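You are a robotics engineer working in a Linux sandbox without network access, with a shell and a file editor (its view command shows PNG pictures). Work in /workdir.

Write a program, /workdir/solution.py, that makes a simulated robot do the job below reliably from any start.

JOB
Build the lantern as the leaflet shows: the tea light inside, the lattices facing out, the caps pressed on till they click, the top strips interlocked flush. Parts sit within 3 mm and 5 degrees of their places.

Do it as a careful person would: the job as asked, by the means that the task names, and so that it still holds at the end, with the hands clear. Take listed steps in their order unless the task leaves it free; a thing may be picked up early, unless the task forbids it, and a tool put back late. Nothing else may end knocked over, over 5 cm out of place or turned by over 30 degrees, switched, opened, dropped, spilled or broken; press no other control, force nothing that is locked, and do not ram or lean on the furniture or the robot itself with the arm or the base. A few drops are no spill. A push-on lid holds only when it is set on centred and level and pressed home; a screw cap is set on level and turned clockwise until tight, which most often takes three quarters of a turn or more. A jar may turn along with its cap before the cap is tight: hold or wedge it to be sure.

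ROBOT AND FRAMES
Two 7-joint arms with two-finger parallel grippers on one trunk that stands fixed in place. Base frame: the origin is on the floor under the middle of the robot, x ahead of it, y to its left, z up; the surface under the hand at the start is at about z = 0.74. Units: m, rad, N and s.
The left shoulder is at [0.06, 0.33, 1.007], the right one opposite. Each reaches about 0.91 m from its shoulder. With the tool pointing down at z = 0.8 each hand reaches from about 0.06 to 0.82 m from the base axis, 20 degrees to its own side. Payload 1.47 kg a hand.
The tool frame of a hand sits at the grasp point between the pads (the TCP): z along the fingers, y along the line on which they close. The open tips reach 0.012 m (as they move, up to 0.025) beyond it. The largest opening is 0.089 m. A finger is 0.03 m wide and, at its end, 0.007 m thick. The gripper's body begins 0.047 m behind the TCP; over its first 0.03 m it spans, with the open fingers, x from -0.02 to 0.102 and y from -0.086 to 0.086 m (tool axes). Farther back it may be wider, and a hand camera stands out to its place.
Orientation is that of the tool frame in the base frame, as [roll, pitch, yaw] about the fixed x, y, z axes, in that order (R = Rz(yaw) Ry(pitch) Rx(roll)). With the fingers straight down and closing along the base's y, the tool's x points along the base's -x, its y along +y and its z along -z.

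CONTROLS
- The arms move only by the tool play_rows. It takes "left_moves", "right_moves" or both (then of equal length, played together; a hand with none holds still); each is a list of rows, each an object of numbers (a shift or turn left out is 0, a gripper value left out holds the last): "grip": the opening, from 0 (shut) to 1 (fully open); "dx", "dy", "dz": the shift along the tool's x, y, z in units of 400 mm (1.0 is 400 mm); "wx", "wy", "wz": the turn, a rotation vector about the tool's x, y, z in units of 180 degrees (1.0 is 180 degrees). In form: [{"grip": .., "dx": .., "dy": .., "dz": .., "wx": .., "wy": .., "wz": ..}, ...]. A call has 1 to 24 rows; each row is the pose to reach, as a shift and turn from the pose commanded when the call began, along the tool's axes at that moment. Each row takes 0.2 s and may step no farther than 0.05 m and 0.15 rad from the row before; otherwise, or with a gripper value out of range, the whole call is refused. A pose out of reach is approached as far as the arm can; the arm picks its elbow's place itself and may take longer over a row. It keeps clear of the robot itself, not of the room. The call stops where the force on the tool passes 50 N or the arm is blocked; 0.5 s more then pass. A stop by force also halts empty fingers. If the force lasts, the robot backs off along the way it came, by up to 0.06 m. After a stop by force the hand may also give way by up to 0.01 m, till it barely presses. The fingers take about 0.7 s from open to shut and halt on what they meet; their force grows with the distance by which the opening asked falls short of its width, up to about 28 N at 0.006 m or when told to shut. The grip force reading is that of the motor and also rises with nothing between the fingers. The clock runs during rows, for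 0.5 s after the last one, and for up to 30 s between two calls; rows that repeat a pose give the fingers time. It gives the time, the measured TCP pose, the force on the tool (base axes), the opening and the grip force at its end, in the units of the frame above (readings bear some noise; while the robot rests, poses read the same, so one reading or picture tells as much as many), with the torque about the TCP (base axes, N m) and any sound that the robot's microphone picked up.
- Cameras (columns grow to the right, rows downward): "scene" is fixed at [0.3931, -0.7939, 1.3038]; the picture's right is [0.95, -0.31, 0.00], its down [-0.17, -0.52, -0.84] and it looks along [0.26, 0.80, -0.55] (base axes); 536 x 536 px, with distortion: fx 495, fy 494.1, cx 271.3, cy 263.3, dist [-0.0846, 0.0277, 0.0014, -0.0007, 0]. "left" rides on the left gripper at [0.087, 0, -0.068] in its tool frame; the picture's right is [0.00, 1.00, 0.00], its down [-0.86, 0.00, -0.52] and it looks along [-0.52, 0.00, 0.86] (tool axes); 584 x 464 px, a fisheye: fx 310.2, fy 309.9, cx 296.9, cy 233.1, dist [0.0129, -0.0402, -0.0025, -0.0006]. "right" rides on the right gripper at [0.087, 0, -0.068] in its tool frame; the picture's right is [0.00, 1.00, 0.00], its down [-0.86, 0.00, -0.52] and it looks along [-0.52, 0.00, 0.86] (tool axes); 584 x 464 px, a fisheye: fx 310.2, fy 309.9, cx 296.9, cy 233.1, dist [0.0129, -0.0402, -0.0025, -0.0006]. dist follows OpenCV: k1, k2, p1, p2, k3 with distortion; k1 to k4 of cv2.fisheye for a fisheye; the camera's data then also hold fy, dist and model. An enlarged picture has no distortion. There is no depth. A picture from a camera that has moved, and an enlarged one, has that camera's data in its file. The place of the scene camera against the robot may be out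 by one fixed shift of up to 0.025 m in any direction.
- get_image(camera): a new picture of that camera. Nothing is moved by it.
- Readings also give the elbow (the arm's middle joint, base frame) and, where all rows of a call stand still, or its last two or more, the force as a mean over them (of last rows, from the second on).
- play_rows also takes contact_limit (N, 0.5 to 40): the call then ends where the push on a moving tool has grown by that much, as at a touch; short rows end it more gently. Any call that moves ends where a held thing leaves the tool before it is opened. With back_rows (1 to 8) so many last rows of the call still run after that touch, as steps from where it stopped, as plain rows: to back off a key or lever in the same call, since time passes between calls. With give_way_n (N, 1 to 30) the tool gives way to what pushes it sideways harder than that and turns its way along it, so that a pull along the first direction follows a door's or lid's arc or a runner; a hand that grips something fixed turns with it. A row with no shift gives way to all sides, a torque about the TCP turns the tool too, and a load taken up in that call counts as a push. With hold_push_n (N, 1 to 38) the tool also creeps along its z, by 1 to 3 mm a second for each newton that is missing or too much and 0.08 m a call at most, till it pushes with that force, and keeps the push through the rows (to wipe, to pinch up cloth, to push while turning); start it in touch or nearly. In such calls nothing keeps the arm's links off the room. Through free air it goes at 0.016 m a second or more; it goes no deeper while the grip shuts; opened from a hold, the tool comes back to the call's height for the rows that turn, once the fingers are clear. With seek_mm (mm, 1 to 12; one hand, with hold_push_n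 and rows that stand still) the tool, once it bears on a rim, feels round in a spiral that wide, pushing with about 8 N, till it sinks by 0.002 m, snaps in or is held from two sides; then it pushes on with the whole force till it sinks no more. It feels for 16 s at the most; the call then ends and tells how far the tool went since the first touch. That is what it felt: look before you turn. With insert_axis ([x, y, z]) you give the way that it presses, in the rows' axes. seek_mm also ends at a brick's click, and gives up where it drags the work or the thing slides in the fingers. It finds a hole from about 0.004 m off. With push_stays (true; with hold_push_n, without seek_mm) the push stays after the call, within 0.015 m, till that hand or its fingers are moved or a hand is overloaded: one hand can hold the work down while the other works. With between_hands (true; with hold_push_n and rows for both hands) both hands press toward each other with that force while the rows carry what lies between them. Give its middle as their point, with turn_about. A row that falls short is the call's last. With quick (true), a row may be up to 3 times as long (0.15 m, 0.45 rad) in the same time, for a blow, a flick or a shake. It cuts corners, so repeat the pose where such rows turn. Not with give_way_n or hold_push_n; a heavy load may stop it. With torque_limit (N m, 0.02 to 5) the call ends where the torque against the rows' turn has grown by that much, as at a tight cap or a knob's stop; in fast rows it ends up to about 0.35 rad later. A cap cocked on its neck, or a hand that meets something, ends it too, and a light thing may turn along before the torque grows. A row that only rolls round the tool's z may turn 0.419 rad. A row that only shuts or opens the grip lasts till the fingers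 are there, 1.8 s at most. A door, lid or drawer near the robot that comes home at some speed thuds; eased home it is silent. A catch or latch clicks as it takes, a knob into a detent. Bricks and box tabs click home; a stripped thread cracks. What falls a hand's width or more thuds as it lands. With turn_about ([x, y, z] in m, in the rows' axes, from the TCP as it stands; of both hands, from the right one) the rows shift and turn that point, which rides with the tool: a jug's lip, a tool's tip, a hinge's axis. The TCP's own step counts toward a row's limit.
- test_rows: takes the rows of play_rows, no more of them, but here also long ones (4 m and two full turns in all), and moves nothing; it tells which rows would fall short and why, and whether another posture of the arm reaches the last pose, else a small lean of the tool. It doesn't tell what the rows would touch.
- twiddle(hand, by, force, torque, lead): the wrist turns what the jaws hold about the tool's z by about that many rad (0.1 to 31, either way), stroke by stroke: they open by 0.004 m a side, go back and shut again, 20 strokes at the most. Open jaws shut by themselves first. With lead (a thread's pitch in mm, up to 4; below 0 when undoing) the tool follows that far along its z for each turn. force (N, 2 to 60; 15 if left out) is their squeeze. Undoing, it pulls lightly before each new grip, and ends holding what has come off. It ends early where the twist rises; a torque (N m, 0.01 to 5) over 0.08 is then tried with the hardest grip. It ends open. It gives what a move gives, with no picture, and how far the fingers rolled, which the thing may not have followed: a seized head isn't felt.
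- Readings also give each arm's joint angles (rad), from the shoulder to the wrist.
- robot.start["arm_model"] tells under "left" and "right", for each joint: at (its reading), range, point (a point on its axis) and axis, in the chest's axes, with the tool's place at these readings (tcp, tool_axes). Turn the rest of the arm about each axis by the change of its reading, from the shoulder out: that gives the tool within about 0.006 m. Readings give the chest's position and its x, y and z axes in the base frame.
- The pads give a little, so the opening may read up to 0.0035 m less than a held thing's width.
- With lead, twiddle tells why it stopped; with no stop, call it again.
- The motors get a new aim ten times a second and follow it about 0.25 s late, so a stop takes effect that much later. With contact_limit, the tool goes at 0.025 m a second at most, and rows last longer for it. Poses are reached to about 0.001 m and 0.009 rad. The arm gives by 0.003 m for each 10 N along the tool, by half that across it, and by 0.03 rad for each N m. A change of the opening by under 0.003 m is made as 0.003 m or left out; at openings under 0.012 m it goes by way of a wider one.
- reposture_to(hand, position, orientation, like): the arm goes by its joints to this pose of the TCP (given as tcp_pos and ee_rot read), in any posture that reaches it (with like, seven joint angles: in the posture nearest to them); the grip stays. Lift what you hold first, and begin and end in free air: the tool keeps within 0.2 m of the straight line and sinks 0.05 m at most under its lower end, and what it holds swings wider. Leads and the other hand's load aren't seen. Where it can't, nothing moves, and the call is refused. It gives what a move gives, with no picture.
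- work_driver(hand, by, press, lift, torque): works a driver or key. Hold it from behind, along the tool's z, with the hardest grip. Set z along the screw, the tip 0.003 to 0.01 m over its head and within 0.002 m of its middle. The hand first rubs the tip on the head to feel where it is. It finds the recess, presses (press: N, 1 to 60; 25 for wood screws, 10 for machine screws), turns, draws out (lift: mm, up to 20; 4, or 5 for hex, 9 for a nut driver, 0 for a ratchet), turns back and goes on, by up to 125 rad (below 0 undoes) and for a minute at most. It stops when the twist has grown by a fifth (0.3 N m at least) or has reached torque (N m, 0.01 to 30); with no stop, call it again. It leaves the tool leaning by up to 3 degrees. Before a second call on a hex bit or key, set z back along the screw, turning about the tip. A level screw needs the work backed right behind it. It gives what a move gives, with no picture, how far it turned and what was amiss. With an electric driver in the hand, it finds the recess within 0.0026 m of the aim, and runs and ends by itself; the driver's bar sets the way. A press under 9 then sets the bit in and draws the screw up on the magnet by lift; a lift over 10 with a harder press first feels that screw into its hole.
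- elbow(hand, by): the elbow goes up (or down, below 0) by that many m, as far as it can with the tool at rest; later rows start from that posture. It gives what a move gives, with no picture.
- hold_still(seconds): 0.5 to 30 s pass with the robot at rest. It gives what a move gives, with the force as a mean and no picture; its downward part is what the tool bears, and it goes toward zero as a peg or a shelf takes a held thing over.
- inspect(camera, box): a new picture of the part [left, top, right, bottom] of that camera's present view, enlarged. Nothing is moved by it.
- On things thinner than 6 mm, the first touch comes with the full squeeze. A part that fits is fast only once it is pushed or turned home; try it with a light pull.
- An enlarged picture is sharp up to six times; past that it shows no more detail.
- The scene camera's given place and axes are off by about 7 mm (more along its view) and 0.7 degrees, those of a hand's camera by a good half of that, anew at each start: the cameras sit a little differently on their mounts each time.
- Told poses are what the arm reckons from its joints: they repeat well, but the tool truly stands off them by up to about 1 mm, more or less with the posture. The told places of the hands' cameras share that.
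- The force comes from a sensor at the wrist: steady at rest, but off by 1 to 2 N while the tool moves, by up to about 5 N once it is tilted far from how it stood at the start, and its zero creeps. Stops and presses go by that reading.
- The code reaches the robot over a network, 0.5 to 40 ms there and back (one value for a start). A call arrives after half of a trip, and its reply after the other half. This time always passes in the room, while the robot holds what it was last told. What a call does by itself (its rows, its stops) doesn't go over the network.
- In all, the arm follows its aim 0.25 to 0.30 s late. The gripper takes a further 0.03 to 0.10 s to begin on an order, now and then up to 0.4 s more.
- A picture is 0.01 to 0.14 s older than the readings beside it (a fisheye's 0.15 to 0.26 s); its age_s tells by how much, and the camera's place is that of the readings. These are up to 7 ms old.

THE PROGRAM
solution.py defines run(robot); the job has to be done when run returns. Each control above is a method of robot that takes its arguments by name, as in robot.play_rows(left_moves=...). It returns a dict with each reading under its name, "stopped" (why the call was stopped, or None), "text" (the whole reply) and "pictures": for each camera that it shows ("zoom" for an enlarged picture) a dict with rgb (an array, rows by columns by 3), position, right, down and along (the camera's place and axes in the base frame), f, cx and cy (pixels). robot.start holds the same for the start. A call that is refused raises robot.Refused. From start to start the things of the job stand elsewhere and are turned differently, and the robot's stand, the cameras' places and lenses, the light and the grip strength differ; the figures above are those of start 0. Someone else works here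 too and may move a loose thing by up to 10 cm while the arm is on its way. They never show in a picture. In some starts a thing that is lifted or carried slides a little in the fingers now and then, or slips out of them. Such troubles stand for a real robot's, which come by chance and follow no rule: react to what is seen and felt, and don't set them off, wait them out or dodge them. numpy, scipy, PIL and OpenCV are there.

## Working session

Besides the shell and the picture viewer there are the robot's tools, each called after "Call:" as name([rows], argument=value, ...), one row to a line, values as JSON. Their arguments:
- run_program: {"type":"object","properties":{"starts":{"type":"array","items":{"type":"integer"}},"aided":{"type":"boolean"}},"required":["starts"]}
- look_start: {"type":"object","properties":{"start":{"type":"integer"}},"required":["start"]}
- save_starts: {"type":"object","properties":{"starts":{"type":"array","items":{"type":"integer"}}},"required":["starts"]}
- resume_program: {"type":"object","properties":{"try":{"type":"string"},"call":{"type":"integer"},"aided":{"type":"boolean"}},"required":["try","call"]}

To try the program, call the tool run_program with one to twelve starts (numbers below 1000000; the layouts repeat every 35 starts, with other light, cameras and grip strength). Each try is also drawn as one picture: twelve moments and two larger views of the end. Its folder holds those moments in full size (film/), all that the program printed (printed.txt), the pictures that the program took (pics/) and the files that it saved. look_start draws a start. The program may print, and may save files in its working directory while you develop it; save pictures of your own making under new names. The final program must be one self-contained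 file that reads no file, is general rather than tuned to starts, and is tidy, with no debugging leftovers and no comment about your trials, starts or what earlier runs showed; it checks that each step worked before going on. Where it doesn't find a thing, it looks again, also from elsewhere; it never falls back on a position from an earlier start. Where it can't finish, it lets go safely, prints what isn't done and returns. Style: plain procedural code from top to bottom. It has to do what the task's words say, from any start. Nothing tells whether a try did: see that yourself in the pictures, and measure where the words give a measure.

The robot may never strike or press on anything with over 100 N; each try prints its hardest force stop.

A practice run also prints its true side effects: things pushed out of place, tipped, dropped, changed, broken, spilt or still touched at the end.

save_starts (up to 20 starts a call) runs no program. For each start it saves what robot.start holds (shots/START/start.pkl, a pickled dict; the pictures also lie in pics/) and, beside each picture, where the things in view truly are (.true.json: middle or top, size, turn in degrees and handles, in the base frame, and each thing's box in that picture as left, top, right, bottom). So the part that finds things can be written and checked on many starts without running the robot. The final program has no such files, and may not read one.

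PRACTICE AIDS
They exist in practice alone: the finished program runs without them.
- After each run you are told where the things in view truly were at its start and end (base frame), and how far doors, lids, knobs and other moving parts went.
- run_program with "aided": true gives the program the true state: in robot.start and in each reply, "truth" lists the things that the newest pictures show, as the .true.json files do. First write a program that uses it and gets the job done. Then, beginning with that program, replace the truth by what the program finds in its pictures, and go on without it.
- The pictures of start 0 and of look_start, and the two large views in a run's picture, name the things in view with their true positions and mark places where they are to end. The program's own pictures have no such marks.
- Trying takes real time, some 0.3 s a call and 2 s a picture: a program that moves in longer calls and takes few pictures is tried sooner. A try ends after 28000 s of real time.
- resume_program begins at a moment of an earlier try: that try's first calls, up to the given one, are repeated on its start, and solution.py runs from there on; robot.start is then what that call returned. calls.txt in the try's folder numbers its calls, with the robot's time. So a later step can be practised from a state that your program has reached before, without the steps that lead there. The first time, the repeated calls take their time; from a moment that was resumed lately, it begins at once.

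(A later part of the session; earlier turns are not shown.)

```bash
cd /workdir && cat src/e_map.py src/f_find.py
```

```text
# ---------------------------------------------------------------- the table, seen from above

MAP_CORNER, MAP_STEP, MAP_SIZE = np.array([0.2, -0.75]), 2 * MM, (450, 800)


def map_points(z, every=1):
    """The places of the map's cells; rows go along x, columns along y."""
    cells = np.moveaxis(np.mgrid[:MAP_SIZE[0]:every, :MAP_SIZE[1]:every], 0, -1)
    return np.dstack([MAP_CORNER + cells * MAP_STEP, np.full(cells.shape[:2], z)])


def tints(picture):
    """Per pixel: how much redder it is than the green table top, and how surely it shows that top (above 0: it does)."""
    if "tints" not in picture:
        image = cv2.GaussianBlur(picture["rgb"].astype(np.float32), (0, 0), 0.8)
        logs = np.log(image + 8)
        red, blue = logs[..., 0] - logs[..., 1], logs[..., 2] - logs[..., 1]
        lit = image[..., 1] > 36
        green = lit & (red < -0.04) & (blue < -0.03) & (red + blue < -0.15)
        if green.any():
            red, blue = red - np.median(red[green]), blue - np.median(blue[green])
        bare = np.minimum(0.065 - 0.5 * (red + blue), 0.19 - red)
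        picture["tints"] = np.dstack([red, np.where(lit, bare, -0.05)]).astype(np.float32)
    return picture["tints"]


def from_above(picture, image, points, outside):
    uv = project(picture, points).astype(np.float32)
    return cv2.remap(image, uv, None, cv2.INTER_LINEAR, borderMode=cv2.BORDER_CONSTANT, borderValue=(outside,) * 3)


def calibrate(pictures, table):
    """Find how a hand's camera really sits on its mount, and the table's height: they are right
    when the mottle of the table top agrees between all the pictures."""
    count = len(pictures)
    prior = np.zeros((6 * count + 1,) * 2)
    prior[:-1, :-1] = (np.kron(np.ones((count, count)), np.diag([4 * MM] * 3 + [0.007] * 3) ** 2)
                       + np.kron(np.eye(count), np.diag([0.3 * MM] * 3 + [0.001] * 3) ** 2))
    prior[-1, -1] = (10 * MM) ** 2
    state = np.zeros(6 * count + 1)
    for blur in (3.0, 3.0, 2.0, 2.0, 1.2, 1.2, 1.0, 1.0):
        points = map_points(table + state[-1], 2)
        mottles, weights = [], []
        for k, picture in enumerate(pictures):
            picture["camera"] = told_camera(picture) @ from_vector(state[6 * k:6 * k + 6])
            red, bare = np.moveaxis(from_above(picture, cv2.GaussianBlur(tints(picture), (0, 0), 1), points, -1), -1, 0)
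            steep = unit(picture["camera"][:3, 3] - points)[..., 2] > 0.55
            good = ndimage.binary_erosion((bare > 0.015) & steep, iterations=2).astype(float)
            fine, coarse = (ndimage.gaussian_filter(red * good, s) / (ndimage.gaussian_filter(good, s) + 1e-6) for s in (blur, 3 * blur))
            mottles.append(fine - coarse)
            weights.append(ndimage.binary_erosion(good, iterations=int(2 * blur) + 1))
        mottles, weights = np.array(mottles), np.array(weights, float)
        shares = weights / np.maximum(weights.sum(0), 1)
        slope_x, slope_y = ((shares * g).sum(0) for g in np.gradient(mottles, 2 * MAP_STEP, axis=(1, 2)))
        errors = (mottles - (shares * mottles).sum(0)) * weights
        normal, gradient, mean = np.zeros_like(prior), np.zeros_like(state), np.zeros((*slope_x.shape, len(state)), np.float32)
        for k, picture in enumerate(pictures):
            rays, axes = points - picture["camera"][:3, 3], picture["camera"][:3, :3]
            slope = np.dstack([slope_x, slope_y, -(slope_x * rays[..., 0] + slope_y * rays[..., 1]) / rays[..., 2]])
            change = np.dstack([-slope @ axes, -np.cross(rays, slope) @ axes, slope[..., 2]]) * weights[k][..., None]
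            own = np.r_[6 * k:6 * k + 6, len(state) - 1]
            normal[np.ix_(own, own)] += np.tensordot(change, change, ((0, 1), (0, 1)))
            gradient[own] += np.tensordot(errors[k], change, 2)
            mean[..., own] += change * np.sqrt(shares[k])[..., None]
        mean = mean.reshape(-1, len(state)).astype(float)
        variance = 10 * blur ** 2 * (errors ** 2).sum() / weights.sum()
        state -= np.linalg.solve((normal - mean.T @ mean) / variance + np.linalg.inv(prior),
                                 gradient / variance + np.linalg.solve(prior, state))
    return from_vector(state[:-1].reshape(count, 6).mean(0)), table + state[-1]


# Footprints in mm: half length, half width (None if round) and half the opening.
FOOTPRINTS = {"leaflet": (96, 211, 0), "panel rack": (113, 62, 0), "post rack": (122, 23, 0), "base": (74, 74, 0),
              "frame": (70, 70, 42), "light": (19, None, 0), "lower strip": (56, 4, 0), "cap": (10, None, 0)}


def occupancy(pictures, z):
    """A map at that height: 1 where no picture shows bare table through the cell, -1 where one does."""
    points = map_points(z)
    bare = np.max([from_above(picture, tints(picture)[..., 1], points, -1) for picture in pictures], axis=0)
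    return np.clip((0.022 - bare) / 0.02, -1, 1).astype(np.float32)


def table_area(occupied):
    """The cells of the green top."""
    labels, _ = ndimage.label(ndimage.binary_opening(occupied < 0, iterations=2))
    largest = labels == np.argmax(np.bincount(labels.ravel())[1:]) + 1
    hull = cv2.convexHull(cv2.findNonZero(largest.astype(np.uint8)))
    return ndimage.binary_erosion(cv2.fillConvexPoly(np.zeros(MAP_SIZE, np.uint8), hull, 1), border_value=1)


def outside_by(footprint, x, y):
    """How far points lie outside a footprint (half length, half width or None if round, half opening), in mm."""
    length, width, hole = footprint
    distance = np.hypot(x, y) - length if width is None else np.maximum(abs(x) - length, abs(y) - width)
    return np.maximum(distance, hole - np.maximum(abs(x), abs(y))) if hole else distance


def footprint_cells(footprint, T, margin):
    local = apply(inverse(T), map_points(T[2, 3])) / MM
    return outside_by(footprint, local[..., 0], local[..., 1]) < margin


def match_footprint(occupied, footprint):
    """The best place for a footprint in the map: its score (1 at most) and its pose on the table."""
    reach = int((np.hypot(footprint[0], footprint[1] or 0) + 10) * MM / MAP_STEP)
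    x, y = np.mgrid[-reach:reach + 1, -reach:reach + 1] * MAP_STEP / MM
    period = np.pi / 2 if footprint[0] == footprint[1] else np.pi

    def best_at(yaw):
        distance = outside_by(footprint, x * np.cos(yaw) + y * np.sin(yaw), y * np.cos(yaw) - x * np.sin(yaw))
        solid, rim = np.clip(-distance / 2, 0, 1), np.clip(np.minimum(distance, 9 - distance) / 2, 0, 1)
        scores = cv2.filter2D(occupied, -1, (solid / solid.sum() - rim / rim.sum()) / 2, borderType=cv2.BORDER_CONSTANT)
        at = np.unravel_index(np.argmax(scores), scores.shape)
        return scores[at], yaw, at

    score, yaw, at = best_at(0.0)
    if footprint[1] is not None:
        score, yaw, at = max(best_at(a) for a in np.arange(0, period, 3 * DEG))
        score, yaw, at = max(best_at(yaw + a * DEG) for a in (-1.5, -0.75, 0, 0.75, 1.5))
    return score, level(*(MAP_CORNER + np.array(at) * MAP_STEP), cell["table"], wrap(yaw, period))


def take_footprint(occupied, name, least):
    """Find one such thing in the map and strike it out there. Returns its pose, or None."""
    score, T = match_footprint(occupied, FOOTPRINTS[name])
    if score < least:
        return None
    occupied[footprint_cells(FOOTPRINTS[name], T, 4) & (occupied > -0.5)] = 0
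    return T


def take_strangers(occupied, pictures):
    """Boxes round the broad things that are left in the map, as high as the pictures allow them to be."""
    labels, count = ndimage.label(ndimage.binary_opening(occupied > 0, np.ones((11, 11))))
    boxes = []
    for cells in (labels == k + 1 for k in range(count)):
        if cells.sum() * (MAP_STEP / MM) ** 2 < 2500:
            continue
        cells = ndimage.binary_dilation(cells, np.ones((3, 3)), iterations=15, mask=occupied > 0)
        points, height = map_points(cell["table"])[cells][::7], 0.02
        while height < 0.3 and np.mean(np.max([from_above(picture, tints(picture)[..., 1], (points + UP * height)[None], -1)
                                               for picture in pictures], axis=0) < 0.02) > 0.04:
            height += 0.02
        middle, size, angle = cv2.minAreaRect(points[:, :2].astype(np.float32))
        boxes.append((level(*middle, cell["table"] + height / 2, angle * DEG), np.r_[np.array(size) / 2 + 0.01, height / 2]))
        occupied[ndimage.binary_dilation(cells, iterations=2)] = 0
    return boxes


def leaflet_boxes(T):
    """The leaflet leans back from the front edge of its footprint."""
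    sheet = T @ pose((-0.095, 0, 0), turn((0, 30 * DEG, 0)))
    return placed(sheet, [box(-4, 60, -212, 212, 0, 300)]) + placed(T, [box(-20, 97, -212, 212, 0, 120)])


def find_things(pictures):
    """Find the kit's parts, its racks and whatever else stands on the table."""
    occupied = occupancy(pictures, cell["table"] + 7 * MM)
    cell["area"] = table_area(occupied)
    occupied *= cell["area"]
    found = {name: take_footprint(occupied, name, 0.55) for name in ("leaflet", "panel rack", "base", "frame", "post rack")}
    fixtures, parts = take_strangers(occupied, pictures), []
    if found["leaflet"] is not None:
        fixtures += leaflet_boxes(found["leaflet"])
    for kind, pitch, height, yaw in (("post", 65, 17, 0.0), ("panel", 60, 4, -np.pi / 2)):
        if found[kind + " rack"] is not None:
            length, width, _ = FOOTPRINTS[kind + " rack"]
            fixtures += placed(found[kind + " rack"], [box(-length, length, -width, width, 0, 17)])
            parts += [(kind, found[kind + " rack"] @ level((k - 1.5) * pitch * MM, 0, height * MM, yaw)) for k in range(4)]
    parts += [(kind, found[kind]) for kind in ("base", "frame")]
    for kind, count in (("light", 1), ("lower strip", 4), ("cap", 4)):
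        parts += [(kind, take_footprint(occupied, kind, 0.62)) for _ in range(count)]
    return [dict(kind=kind, pose=T) for kind, T in parts if T is not None], fixtures
```

```bash
cd /workdir && cat src/g_move.py src/h_look.py
```

```text
# ---------------------------------------------------------------- moving without touching

def tip_reach(width):
    """How far the finger tips stand beyond the TCP at this opening."""
    return 0.0253 - 0.055 + np.sqrt(0.055 ** 2 - (width / 2 - 0.0095) ** 2)


def gripper_boxes(width):
    w, tip = width / 2 / MM, tip_reach(width) / MM
    boxes = [box(-22, 22, -52, 52, -80, -47), box(-38, 38, -52, 52, -150, -80), box(-58, -35, -20, 20, -120, -80),
             box(76, 106, -16, 16, -95, -58), box(35, 100, -15, 15, -125, -80), box(-50, 50, -50, 50, -300, -150)]
    for s in (1, -1):
        boxes += [box(-15, 15, s * w, s * (w + 7), tip - 38, tip), box(-11, 11, s * w, s * (w + 15), tip - 50, tip - 8),
                  box(-11, 11, s * w, s * (w + 30), tip - 60, tip - 33), box(-11, 11, s * w, s * (w + 48), -85, tip - 48)]
    return boxes


def solid(part):
    return placed(part["pose"], SHAPES[part["kind"]]["boxes"])


def obstacles(*spared):
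    """The boxes of all that stands on the table, and of the table itself."""
    boxes = [(level(0.8, 0, cell["table"] - 0.05), np.array([0.55, 1.5, 0.05]))] + cell["fixtures"]
    for part in cell["parts"]:
        if not part.get("lost") and not any(part is other for other in spared):
            boxes += solid(part)
    return boxes


def gaps(poses, boxes, others):
    """For each pose, how far the boxes that ride with it stay from the other boxes (0.03 m at most)."""
    A, a = np.asarray(poses)[:, None] @ np.array([T for T, _ in boxes]), np.array([half for _, half in boxes])
    B, b = np.array([T for T, _ in others]), np.array([half for _, half in others])
    middles = np.einsum("mji,nkmj->nkmi", B[:, :3, :3], A[:, :, None, :3, 3] - B[:, :3, 3])
    rough = np.linalg.norm(np.maximum(abs(middles) - b, 0), axis=-1) - np.linalg.norm(a, axis=1)[:, None]
    n, k, m = np.nonzero(rough < 0.03)
    own = A[n, k, :3, :3].transpose(0, 2, 1) @ B[m, :3, :3]
    crossed = unit(np.cross(np.eye(3)[:, None], own[:, None])).reshape(-1, 9, 3)
    axes = np.concatenate([np.broadcast_to(np.eye(3), own.shape), own, crossed], axis=1)
    apart = abs(dot(axes, middles[n, k, m, None])) - dot(abs(axes), b[m, None]) - dot(abs(axes @ own.transpose(0, 2, 1)), a[k, None])
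    result = np.full(len(A), 0.03)
    np.minimum.at(result, n, np.where(dot(axes, axes) > 0.5, apart, -1).max(axis=1, initial=-1))
    return result


def room(hand, poses, width, others, load=()):
    """The clearance of the hand, its load and its wrist at each pose."""
    poses = np.asarray(poses)
    wrists = shifted(np.broadcast_to(np.eye(4), poses.shape), wrist_places(hand, poses)[0])
    return np.minimum(gaps(poses, gripper_boxes(width) + list(load), others), gaps(wrists, [box(*[-55, 55] * 3)], others))


def find_way(hand, start, goal, width, others, load):
    """Poses to pass on the way to the goal (the last of them), or None."""
    ends = np.array([start, goal])
    end_room, end_ease = room(hand, ends, width, others, load), ease(hand, ends)

    def free(stops, slack):
        poses = np.array([T for a, b in zip([start] + stops, stops) for T in between(hand, a, b, 0.012, 0.07)])
        if ease(hand, poses).min() < min(0.05, end_ease.min() - 0.02):
            return False
        from_ends = np.linalg.norm(poses[:, None, :3, 3] - ends[:, :3, 3], axis=-1)
        least = np.maximum(end_room - slack, np.minimum(end_room - 0.001, 0.0015))
        needed = np.minimum(0.018, (least + 0.2 * np.maximum(from_ends - 0.03 - 5 * slack, 0)).min(axis=1))
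        return all((room(hand, poses[k::4], width, others, load) > needed[k::4]).all() for k in range(min(4, len(poses))))

    def raised(T, height, spread):
        yaw, lean = yaw_and_lean(hand, T)
        inward = unit((cell["shoulder"][hand] - T[:3, 3]) * (1, 1, 0))
        place = np.r_[T[:2, 3], max(height, T[2, 3])] + spread * (0.1 * random.random() * inward + random.normal(0, 0.03, 3))
        return aim(place, yaw, lean * (1 - spread * random.random()) - spread * 0.4 * random.random() * inward[:2])

    random = np.random.default_rng(0)
    lowest = min(start[2, 3], goal[2, 3])
    ways = [[goal]] + [[raised(start, z, 0), raised(goal, z, 0), goal] for z in np.arange(lowest + 0.03, 1.15, 0.03)]
    ways += [[raised(start, z, spread), raised(goal, z, spread), goal]
             for spread in np.linspace(0.1, 1.5, 150) for z in [random.uniform(lowest, 1.17)]]
    return next((stops for slack in (0.001, 0.004, 0.012) for stops in ways if free(stops, slack)), None)


def load_of(hand):
    held = cell["held"].get(hand)
    return placed(held["grip"], SHAPES[held["kind"]]["boxes"]) if held else []


def go(hand, goal, width=None):
    """Take the hand to the goal through free air. Returns whether it got there."""
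    start, held = cell["command"][hand], cell["held"].get(hand)
    stops = find_way(hand, start, goal, max(opening(hand), width or 0), obstacles(held), load_of(hand))
    if stops is None:
        raise Trouble("no free way for the %s hand" % hand)
    stopped = play(hand, [T for a, b in zip([start] + stops, stops) for T in between(hand, a, b) + [b]], width)
    miss = to_vector(inverse(cell["command"][hand]) @ tool(hand))
    astray = np.linalg.norm(miss[:3]) > 0.008 or np.linalg.norm(miss[3:]) > 0.04
    cell["command"][hand] = cell["command"][hand] @ from_vector(miss * (1 if astray else 0.4))
    check_hold(hand)
    return not stopped and not astray


def winding(hand):
    """How far the shoulder's first joint is turned from the middle of its range."""
    return abs(cell["reading"][hand + "_joint angles"][0])


def park(hand):
    """Take the hand out to the side, and unwind its shoulder there if need be."""
    T = PARKED[hand]
    if np.linalg.norm(tool(hand) - T) > 0.1:
        go(hand, T)
    if winding(hand) > 1.0 or np.linalg.norm(tool(hand) - T) > 0.1:
        print("  unwind", hand, cell["reading"][hand + "_joint angles"])
        side = 1 if hand == "left" else -1
        call("reposture_to", hand=hand, position=T[:3, 3].tolist(), orientation=Rotation.from_matrix(T[:3, :3]).as_euler("xyz").tolist(),
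             like=[0, -0.4, 0.65 * side, 1.9, 0.25 * side, 1.55, 0])
        cell["command"][hand] = tool(hand)
        print("  now", cell["reading"][hand + "_joint angles"], cell["reading"]["time_s"])
        check_hold(hand)


def travel(hand, goal, width=None):
    """Take the hand to the goal, with the other one out of the way."""
    park(HANDS[hand == "left"])
    for again in (False, True):
        if again or winding(hand) > 1.6:
            park(hand)
        if go(hand, goal, width):
            return
    raise Trouble("the %s hand does not get there" % hand)


def nudge(hand, change):
    """Move the hand a little, by a shift and turn in the base frame."""
    goal = change @ cell["command"][hand]
    play(hand, between(hand, cell["command"][hand], goal, 0.012, 0.05) + [goal])
    check_hold(hand)


def feel(hand, shift, force, step=0.005):
    """Go straight on by the shift, in steps that long, and stop at a touch of that force. Returns whether there was one."""
    count = int(np.linalg.norm(shift) / step) + 1
    stopped = play(hand, [shifted(cell["command"][hand], shift * (k + 1) / count) for k in range(count)], contact_limit=force)
    check_hold(hand)
    return bool(stopped)


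def set_opening(hand, width):
    play(hand, [cell["command"][hand]], width)


def check_hold(hand):
    """Keep track of the held part, and notice if it has left the fingers."""
    part = cell["held"].get(hand)
    if part:
        part["pose"] = tool(hand) @ part["grip"]
        if opening(hand) < part["thickness"] - 4 * MM or "held thing" in (cell["reading"]["stopped"] or ""):
            del cell["held"][hand]
            part["lost"] = True
            raise Trouble("the %s is not in the fingers" % part["kind"])


PARKED = {"left": aim((0.33, 0.6, 1.12), np.pi + 0.7), "right": aim((0.33, -0.6, 1.12), np.pi - 0.7)}


# ---------------------------------------------------------------- looking

# Where the left hand surveys the table from: x, y, z, yaw in degrees, lean along x and y. The right hand mirrors them.
SURVEY = [(0.38, 0.54, 1.10, 0, 0.55, 0), (0.58, 0.56, 1.06, 100, 0.1, 0), (0.68, 0.46, 1.10, 0, 0.55, 0),
          (0.60, 0.30, 1.08, 80, 0.3, 0.35), (0.66, 0.18, 1.10, 0, 0.55, 0), (0.52, 0.14, 1.06, -100, 0, 0),
          (0.42, 0.16, 1.10, -100, 0, -0.5), (0.45, 0.33, 1.06, 0, -0.1, 0)]


def begin(robot):
    start = robot.start
    cell.update(robot=robot, reading=start, table=0.74, parts=[], fixtures=[], held={}, snaps=0,
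                shoulder={}, mount={}, camera_fix={}, command={}, lens=start["pictures"])
    for hand in HANDS:
        cell["shoulder"][hand] = np.array(start["chest position"]) + start["arm_model"][hand]["point"][0]
        cell["command"][hand] = tool(hand)
    for hand in HANDS:
        centre_wrist(hand)
        play(hand, between(hand, cell["command"][hand], PARKED[hand]), FULL_OPENING)


def centre_wrist(hand):
    """Rise clear of the table and roll the tool to the middle of the last joint's range."""
    model = cell["robot"].start["arm_model"][hand]
    roll = -cell["reading"][hand + "_joint angles"][6] * np.sign(np.dot(model["axis"][6], model["tool_axes"][2]))
    start = cell["command"][hand]
    rise = max(0.0, 1.09 - start[2, 3])
    play(hand, [shifted(start, UP * rise * f) for f in np.linspace(0.2, 1, 5)]
         + [shifted(start, UP * rise) @ level(0, 0, 0, roll * f) for f in np.linspace(0, 1, 16)[1:]])


def survey():
    """Picture the whole table with both hands, and set their cameras right by these pictures."""
    pictures, tables = [], []
    for hand, side in (("right", -1), ("left", 1)):
        own, mounts = [], []
        for x, y, z, yaw, lean_x, lean_y in SURVEY:
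            travel(hand, aim((x, 0.065 + side * (y - 0.065), z), np.pi + side * yaw * DEG, (lean_x, side * lean_y)), FULL_OPENING)
            own.append(call("get_image", camera=hand)["pictures"][hand])
            own[-1]["screens"] = finger_screens(tool(hand), opening(hand))
            mounts.append(to_vector(inverse(tool(hand)) @ told_camera(own[-1])))
        cell["mount"][hand] = from_vector(np.mean(mounts, axis=0))
        cell["camera_fix"][hand], table = calibrate(own, cell["table"])
        pictures += own
        tables.append(table)
    if not cell["parts"]:
        cell["table"] = np.mean(tables)
    return pictures


def take_stock():
    """List what stands on the table."""
    pictures = survey()
    cell["parts"], cell["fixtures"] = find_things(pictures)
    for strip in of_kind("lower strip"):
        tell_notches(strip, pictures)
    for post in of_kind("post"):
        tell_grooves(post, pictures)
    tell_lattices(of_kind("panel"), pictures)


def ground_cells(boxes, margin):
    """The map's cells under the boxes."""
    cells = np.zeros(MAP_SIZE, np.uint8)
    for B in boxes:
        at = np.round((corners(placed(np.eye(4), [B], margin))[:, :2] - MAP_CORNER) / MAP_STEP).astype(np.int32)
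        cv2.fillConvexPoly(cells, cv2.convexHull(at[:, ::-1].copy()), 1)
    return cells > 0


def find_again():
    """Survey the table anew for the parts that are not where they were."""
    pictures = survey()
    occupied = occupancy(pictures, cell["table"] + 7 * MM) * cell["area"]
    for part in cell["parts"]:
        if "seat" not in part and occupied[ground_cells(solid(part), -1 * MM)].mean() < 0.3:
            part["lost"] = True
    lost = [part for part in cell["parts"] if part.get("lost")]
    known = [B for part in cell["parts"] if not part.get("lost") and not ("seat" in part and the_base().get("lost")) for B in solid(part)]
    occupied[ground_cells(cell["fixtures"] + known, 4 * MM) & (occupied > -0.5)] = 0
    for part in lost:
        name = part["kind"].replace("upper", "lower")
        T = take_footprint(occupied, name, 0.6) if name in FOOTPRINTS else None
        print("again", part["kind"], part["pose"][:3, 3], T is not None and T[:3, 3])
        if T is None:
            raise Trouble("the %s is not to be found" % part["kind"])
        del part["lost"]
        part.pop("notches", None)
        if name == "base":
            move_lantern(T @ level(0, 0, 0, yaw_of(inverse(T) @ part["pose"]) - wrap(yaw_of(inverse(T) @ part["pose"]), np.pi / 2)))
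        else:
            part["pose"] = T
            tell_notches(part, pictures)


def finger_screens(T, width):
    """The pieces of a hand that stand in its own camera's view."""
    boxes = gripper_boxes(width)
    return placed(T, boxes[:1] + boxes[6:], 0.8 * MM)


def corners(boxes):
    signs = np.array(list(itertools.product((-1, 1), repeat=3)))
    return np.concatenate([apply(T, signs * half) for T, half in boxes])


def look(hand, points):
    """A picture from the hand's camera as it stands, enlarged as far as these points allow."""
    lens = cell["lens"][hand]
    told, fix = tool(hand) @ cell["mount"][hand], cell["camera_fix"][hand]
    local = apply(inverse(told @ fix), points)
    uv, size = pixels(lens, local), np.array(lens["rgb"].shape[1::-1])
    spare = np.minimum(lens["f"] * 0.01 / np.linalg.norm(local, axis=1)[:, None], 30)
    low, high = np.maximum((uv - spare).min(axis=0), 0), np.minimum((uv + spare).max(axis=0), size)
    half = max((high - low).max() / 2, 70)
    if half > 200:
        picture = call("get_image", camera=hand)["pictures"][hand]
    else:
        middle = np.clip((low + high) / 2, half, size - half)
        picture = call("inspect", camera=hand, box=np.r_[middle - half, middle + half].astype(int).tolist())["pictures"]["zoom"]
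    told[:3, 3] = picture["position"]
    picture["camera"] = told @ fix @ inverse(told) @ told_camera(picture)
    picture["tool"] = told @ inverse(cell["mount"][hand])
    picture["screens"] = finger_screens(picture["tool"], opening(hand))
    return picture


def screens_for(picture, *parts):
    """All that may hide some of these parts."""
    close = [other for other in cell["parts"] if not other.get("lost") and not any(other is part for part in parts)
             and np.linalg.norm(other["pose"][:2, 3] - parts[0]["pose"][:2, 3]) < 0.25]
    return picture.get("screens", []) + [B for other in close for B in solid(other)] + cell["fixtures"]


def best_fit(picture, form, guess, spread, screens, pivot=None):
    """Fit a shape near the guess, and search ever more widely as long as it matches badly. Returns its pose and match."""
    T, match = fit_shape(picture, form, guess, spread, screens, pivot, search=False)
    for scale, good in ((1, 0.97), (2.5, 0.8)):
        if match < good:
            other, other_match = fit_shape(picture, form, guess, scale * np.array(spread), screens, pivot)
            if other_match > match + 0.02 * scale:
                T, match = other, other_match
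    trace(picture, form, screens, guess, T, match, pivot)
    return T, match


def better_fit(picture, form, T, match, guesses, spread, screens, pivot=None):
    """The pose and match given, unless a fit from one of the other guesses is clearly better."""
    for guess in guesses:
        other, other_match = fit_shape(picture, form, guess, spread, screens, pivot)
        if other_match > match + 0.04:
            T, match = other, other_match
    trace(picture, form, screens, guesses[0], T, match, pivot)
    return T, match


def trace(*a):
    pass


def showing(part, pictures):
    """The pictures that have the part in view, the nearest first."""
    middle = corners(solid(part)).mean(0)
    return sorted((picture for picture in pictures if inside(picture, project(picture, middle), 40)),
                  key=lambda picture: np.linalg.norm(picture["camera"][:3, 3] - middle))


def tell_notches(part, pictures):
    """Weigh up whether a strip's notches face up or down. Returns whether that changed the belief."""
    if not part["kind"].endswith("strip"):
        return False
    for picture in showing(part, pictures)[:6]:
        screens = screens_for(picture, part)
        T, _ = fit_shape(picture, SHAPES[part["kind"]], part["pose"], (1.5, 1.5, 0.5, 0.2, 0.2, 1), screens, search=False)
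        for kind, sign in (("lower strip", 1), ("upper strip", -1)):
            tried, _ = fit_shape(picture, SHAPES[kind], T, (0.7, 0.7, 0.3, 0.1, 0.1, 0.3), screens, search=False)
            points, normals, weights = visible_edges(picture, SHAPES[kind], tried, screens)
            if len(points):
                part["notches"] = part.get("notches", 0) + sign * (edges_found(picture, apply(tried, points), normals) - 0.6) @ weights
    before, part["kind"] = part["kind"], "lower strip" if part.get("notches", 0) >= 0 else "upper strip"
    print("  side", part["kind"], round(part.get("notches", 0)))
    return part["kind"] != before


def groove_votes(post, picture):
    """For each face of the post: above 0 if the picture shows a dark groove along it, below 0 if it shows none."""
    screens, eye, votes = screens_for(picture, post), picture["camera"][:3, 3], np.zeros(4)
    T, _ = fit_shape(picture, SHAPES["post"], post["pose"], (1.5, 1.5, 0.5, 0.2, 0.2, 1), screens, search=False)
    grey = np.log(picture["rgb"].astype(np.float32).mean(2) + 8)
    z, y = np.mgrid[120:18:-2.0, -8:8.1:0.5]
    for k in range(4):
        face = T @ level(0, 0, 0, k * np.pi / 2)
        points = apply(face, np.dstack([np.full_like(y, 11), y, z]) * MM)
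        uv, sight = project(picture, points), unit(eye - points[25, 16]) @ face[:3, :3]
        rows = (inside(picture, uv) & ~hidden(eye, points.reshape(-1, 3), screens).reshape(y.shape)).all(axis=1)
        if sight[0] > max(0.1, 0.58 * abs(sight[1])) and rows.sum() >= 12:
            profile = np.median(from_above(picture, grey, points, 0)[rows], axis=0)
            darker = min(profile[:7].mean(), profile[-7:].mean()) - profile[9:-9].min()
            width = abs(np.linalg.det([uv[25, -1] - uv[25, 0], unit(uv[30, 16] - uv[20, 16])]))
            votes[k] = np.clip((darker - 0.21) / 0.1, -1 if width > 9 else 0, 2)
    return votes


def tell_grooves(post, pictures):
    """Find which way a post's grooves face; where the pictures leave a doubt, look at the faces in question."""
    votes = sum((groove_votes(post, picture) for picture in showing(post, pictures)), np.zeros(4))
    for attempt in range(4):
        margins = votes[:2] - votes[2:]
        print("  grooves", votes)
        if abs(margins).min() >= 1.9:
            break
        face = np.argmin(abs(margins))
        outward = post["pose"][:3, :3] @ turn(UP * (face * np.pi / 2 + 0.5 * (-1) ** attempt))[:, 0]
        outward *= -np.sign(outward[0]) if attempt < 2 else np.sign(outward[0])
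        hand = view_from(apply(post["pose"], UP * 0.08), 0.24, -outward - UP * 0.9)
        votes += 2 * groove_votes(post, look(hand, corners(solid(post))))
    post["pose"] = post["pose"] @ level(0, 0, 0, np.argmax(votes + np.roll(votes, -1)) * np.pi / 2)
    print("  post", np.argmax(votes + np.roll(votes, -1)))


def tell_lattices(panels, pictures):
    """Find which side of each panel has the lattice: it is full of edges, and the paper side is smooth."""
    def roughness(picture, panel, side):
        points = apply(panel["pose"], np.array([(x, 3.2 * side, z) for x in range(-36, 37, 6) for z in range(24, 112, 6)]) * MM)
        eye, uv = picture["camera"][:3, 3], project(picture, points)
        shown = inside(picture, uv) & (unit(eye - points) @ panel["pose"][:3, 1] * side > 0.3)
        column, row = uv[shown & ~hidden(eye, points, screens_for(picture, panel))].astype(int).T
        return edge_maps(picture)[1][:, row, column].sum(0)

    fronts, backs = ([np.concatenate([roughness(picture, panel, side) for picture in pictures]) for panel in panels] for side in (-1, 1))
    middling = np.mean([np.concatenate(faces).mean() for faces in (fronts, backs) if sum(map(len, faces))] or [0])
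    for panel, front, back in zip(panels, fronts, backs):
        print("  lattice", round((front - middling).sum() - (back - middling).sum()))
        if (front - middling).sum() < (back - middling).sum():
            panel["pose"] = panel["pose"] @ level(0, 0, 0, np.pi)


def view_from(point, distance, wanted, hands=HANDS):
    """Bring a camera to look at the point, as nearly along the wanted direction as the arms allow. Returns the hand."""
    options = []
    for hand in hands:
        mount = cell["mount"][hand]
        poses = np.array([aim((0, 0, 0), yaw, lean * np.array([np.cos(way), np.sin(way)]))
                          for yaw in np.arange(24) * np.pi / 12 for lean in (0.0, 0.2, 0.4, 0.6) for way in np.arange(8) * np.pi / 4])
        cameras = poses @ mount
        poses = shifted(poses, point - distance * cameras[:, :3, 2] - cameras[:, :3, 3])
        moves = np.linalg.norm(poses[:, :3] - cell["command"][hand][:3], axis=(1, 2))
        eases = ease(hand, poses)
        scores = 0.1 * np.minimum(eases, 1) - np.linalg.norm(cameras[:, :3, 2] - unit(np.array(wanted)), axis=1) - 0.05 * moves
        options += [(score, hand, T) for score, T, e in zip(scores, poses, eases) if e > 0.1]
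    others = obstacles()
    for _, hand, T in sorted(options, key=lambda option: -option[0]):
        if room(hand, [T], FULL_OPENING, others)[0] > 0.02:
            travel(hand, T, FULL_OPENING)
            return hand
    raise Trouble("no place to look from")
```

```bash
cd /workdir && cat src/i_plan.py src/z_run.py
```

```text
# ---------------------------------------------------------------- choosing a grasp

def places(kind):
    """Where a part of this kind belongs, in the base's axes: (name of the place, pose), with every turn that is as good."""
    quarter = [level(0, 0, 0, k * np.pi / 2) for k in range(4)]
    any_turn = np.arange(12) * np.pi / 6
    if kind == "light":
        return [(0, level(0, 0, 16 * MM, yaw)) for yaw in any_turn]
    if kind == "post":
        return [(k, quarter[k] @ level(-55 * MM, -55 * MM, 22 * MM)) for k in range(4)]
    if kind == "panel":
        return [(k, quarter[k] @ level(0, -55 * MM, 22 * MM)) for k in range(4)]
    if kind == "frame":
        return [(0, quarter[k] @ level(0, 0, 147 * MM)) for k in range(4)]
    if kind == "cap":
        return [(k, quarter[k] @ level(-55 * MM, -55 * MM, 161 * MM, yaw)) for k in range(4) for yaw in any_turn]
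    return [(k, quarter[k] @ level(0, -21 * MM, 153 * MM, yaw)) for k in range(4) for yaw in (0, np.pi)]


def free_places(kind):
    taken = [part["place"] for part in seated() if part["kind"] == kind]
    if kind.endswith("strip"):
        lower = [part["place"] for part in seated() if part["kind"] == "lower strip"]
        if lower:
            taken += [k for k in range(4) if (k % 2 == lower[0] % 2) == (kind == "upper strip")]
    return [(name, seat) for name, seat in places(kind) if name not in taken]


def seated():
    return [part for part in cell["parts"] if "seat" in part]


def of_kind(kind):
    return [part for part in cell["parts"] if part["kind"] == kind]


def pinch(point, yaw, tilt, thickness, across=0.0, depth=0.0):
    """A grasp in the part's axes, with the pads' spot (across, depth behind their tips) at the point. Lengths in mm."""
    T = aim((0, 0, 0), yaw, -tilt * np.array([np.cos(yaw), np.sin(yaw)]))
    spot = np.array([across * MM, 0, tip_reach(thickness * MM) - depth * MM])
    T = shifted(T, np.array(point) * MM - T[:3, :3] @ spot)
    return dict(pose=T, closing=T, thickness=thickness * MM, width=thickness * MM + 2 * SPARE, cost=tilt if tilt > 0 else -1.5 * tilt)


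def askew(grasp, point, roll, swivel):
    """The grasp begun with the hand rolled or swivelled about the point, for more reach; the part turns to match as the fingers shut."""
    closing = pose(np.array(point) * MM, turn((roll, 0, swivel))) @ pose(-np.array(point) * MM) @ grasp["pose"]
    return dict(grasp, closing=closing, width=grasp["width"] + 0.044 * abs(np.tan(swivel)), cost=grasp["cost"] + 0.4 + abs(roll) + abs(swivel))


def low_pinch(x, y, lowest, yaw, tilt, thickness, aside=0.0):
    """A grasp whose lowest finger corner is at that height; when tilted, the pads take the part nearer to that corner."""
    across = -aside * np.clip(tilt / (25 * DEG), -1, 1)
    return pinch((x, y, lowest + 15 * abs(np.sin(tilt)) + across * np.sin(tilt)), yaw, tilt, thickness, across)


def grasps(kind):
    tilts = np.array([0, 10, 20, 30, 40, 45, 50, 55, -10, -20, -30]) * DEG
    half_turns, quarter_turns, any_turn = (np.arange(n) * 2 * np.pi / n for n in (2, 4, 24))
    if kind == "light":
        return [low_pinch(0, 0, 9, yaw, tilt, 38, 8) for yaw in any_turn for tilt in tilts]
    if kind == "cap":
        return [low_pinch(0, 0, 3, yaw, tilt, 20, 9) for yaw in any_turn for tilt in tilts]
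    if kind == "post":
        return [pinch((0, 0, 103), yaw, tilt, 22, depth=19) for yaw in quarter_turns for tilt in tilts]
    if kind == "panel":
        square = [pinch((0, 0, 103), yaw, tilt, 6, depth=19) for yaw in half_turns for tilt in tilts]
        return square + [askew(grasp, (0, 0, 103), roll * DEG, 0) for grasp in square for roll in (-3, 3)]
    if kind == "frame":
        return [low_pinch(56 * np.cos(side), 56 * np.sin(side), 2.5, side + np.pi / 2 + yaw, tilt, 28)
                for side in quarter_turns for yaw in half_turns for tilt in tilts[abs(tilts) < 25 * DEG]]
    choices = []
    for x, yaw, tilt, swivel in itertools.product((0, -40, 40), half_turns, tilts, (0, -15, 15, -30, 30, -45, 45)):
        grasp = low_pinch(x, 0, 3, yaw, tilt, 8, 3)
        grasp["cost"] += 0.35 * (x != 0)
        if not swivel or not x:
            choices.append(askew(grasp, (x, 0, 0), 0, swivel * DEG) if swivel else grasp)
    return choices


# For each kind, in m: how far it rises to come free where it stood, and how far it sinks into its place.
LIFT = {"post": 0.022, "panel": 0.022}
SINK = {"light": 0.006, "post": 0.013, "panel": 0.125, "frame": 0.025, "cap": 0.011, "lower strip": 0.008, "upper strip": 0.016}
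HOVER, BACK_OFF, SPARE = 0.012, 0.04, 0.007


def approach_height(kind):
    """How high over its place a part arrives; a panel has to clear the posts' pins as well."""
    return SINK[kind] + HOVER + (0.023 if kind == "panel" else 0)


def backed_off(T, by=BACK_OFF):
    return shifted(T, -by * T[..., :3, 2])


def clear_to_grip(hand, T, grasp, width, others, rise):
    """Whether the fingers, open that far, get to the pose and away, and the shut ones get that far up from it."""
    return (room(hand, [backed_off(T, BACK_OFF * f) for f in (0, 0.25, 0.5, 0.75, 1)], width, others).min() > 1.5 * MM
            and room(hand, [shifted(T, UP * rise * f) for f in (0.3, 0.6, 1)], grasp["thickness"], others).min() > 1.5 * MM)


def clear_to_turn(part, grasp, others):
    """Whether the part has room to turn as the fingers shut on it."""
    swing = to_vector(grasp["closing"] @ inverse(grasp["pose"]))
    clear = gaps([part["pose"] @ from_vector(f * swing) for f in np.linspace(0, 1, 5)], SHAPES[part["kind"]]["boxes"], others[1:])
    return clear[0] < 0 or clear.min() > min(clear[0], 6 * MM) - 1 * MM


def plan(part, targets, rise, others=None):
    """The best hand, grasp and target (its number) for taking the part to one of the target poses, or None."""
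    choices, lift = grasps(part["kind"]), LIFT.get(part["kind"], 0.01)
    picks = part["pose"] @ np.array([grasp["closing"] for grasp in choices])
    puts = np.array(targets)[:, None] @ np.array([grasp["pose"] for grasp in choices])
    costs = np.array([grasp["cost"] for grasp in choices])
    options = []
    for hand in HANDS:
        at_pick = np.min([ease(hand, T) for T in (picks, backed_off(picks), shifted(picks, UP * lift))], axis=0)
        at_put = np.min([ease(hand, T) for T in (puts, backed_off(puts), shifted(puts, UP * rise))], axis=0)
        scores = 0.6 * np.minimum(at_pick, 0.4) + 0.6 * np.minimum(at_put, 0.6) + 0.02 * np.minimum(at_put + at_pick, 3) - costs
        options += [(scores[t, g], hand, g, t) for t, g in zip(*np.nonzero(np.minimum(at_pick, at_put) > 0))]
    others, can_pick = others or obstacles(part), {}
    for score, hand, g, t in sorted(options, reverse=True):
        if (hand, g) not in can_pick:
            can_pick[hand, g] = clear_to_grip(hand, picks[g], choices[g], choices[g]["width"], others, lift) and clear_to_turn(part, choices[g], others)
        if can_pick[hand, g] and clear_to_grip(hand, puts[t, g], choices[g], choices[g]["thickness"] + 2 * SPARE, others, rise):
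            return dict(hand=hand, grasp=choices[g], target=t, score=score)
    return None


# ---------------------------------------------------------------- the job

def tidy_up():
    """Empty the hands, and find the parts that have gone astray."""
    for hand in list(cell["held"]):
        put_back(hand)
    if any(part.get("lost") for part in cell["parts"]):
        find_again()


def attempt(step, *arguments):
    """Do a step. After a trouble, tidy up and try it anew."""
    for _ in range(5):
        try:
            tidy_up()
            return step(*arguments)
        except Trouble as trouble:
            print("Trouble:", trouble)
    raise Trouble("gave up on %s" % step.__name__.replace("_", " "))


def run(robot):
    begin(robot)
    try:
        attempt(take_stock)
        attempt(set_base)
        for kind in SINK:
            while free_places(kind):
                attempt(fit_next, kind)
            if kind == "cap":
                for cap in of_kind("cap"):
                    attempt(press_cap, cap)
        print("The lantern is built.")
    except Trouble as trouble:
        print("The lantern is not finished:", trouble)
    for hand in HANDS:
        park(hand)
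```

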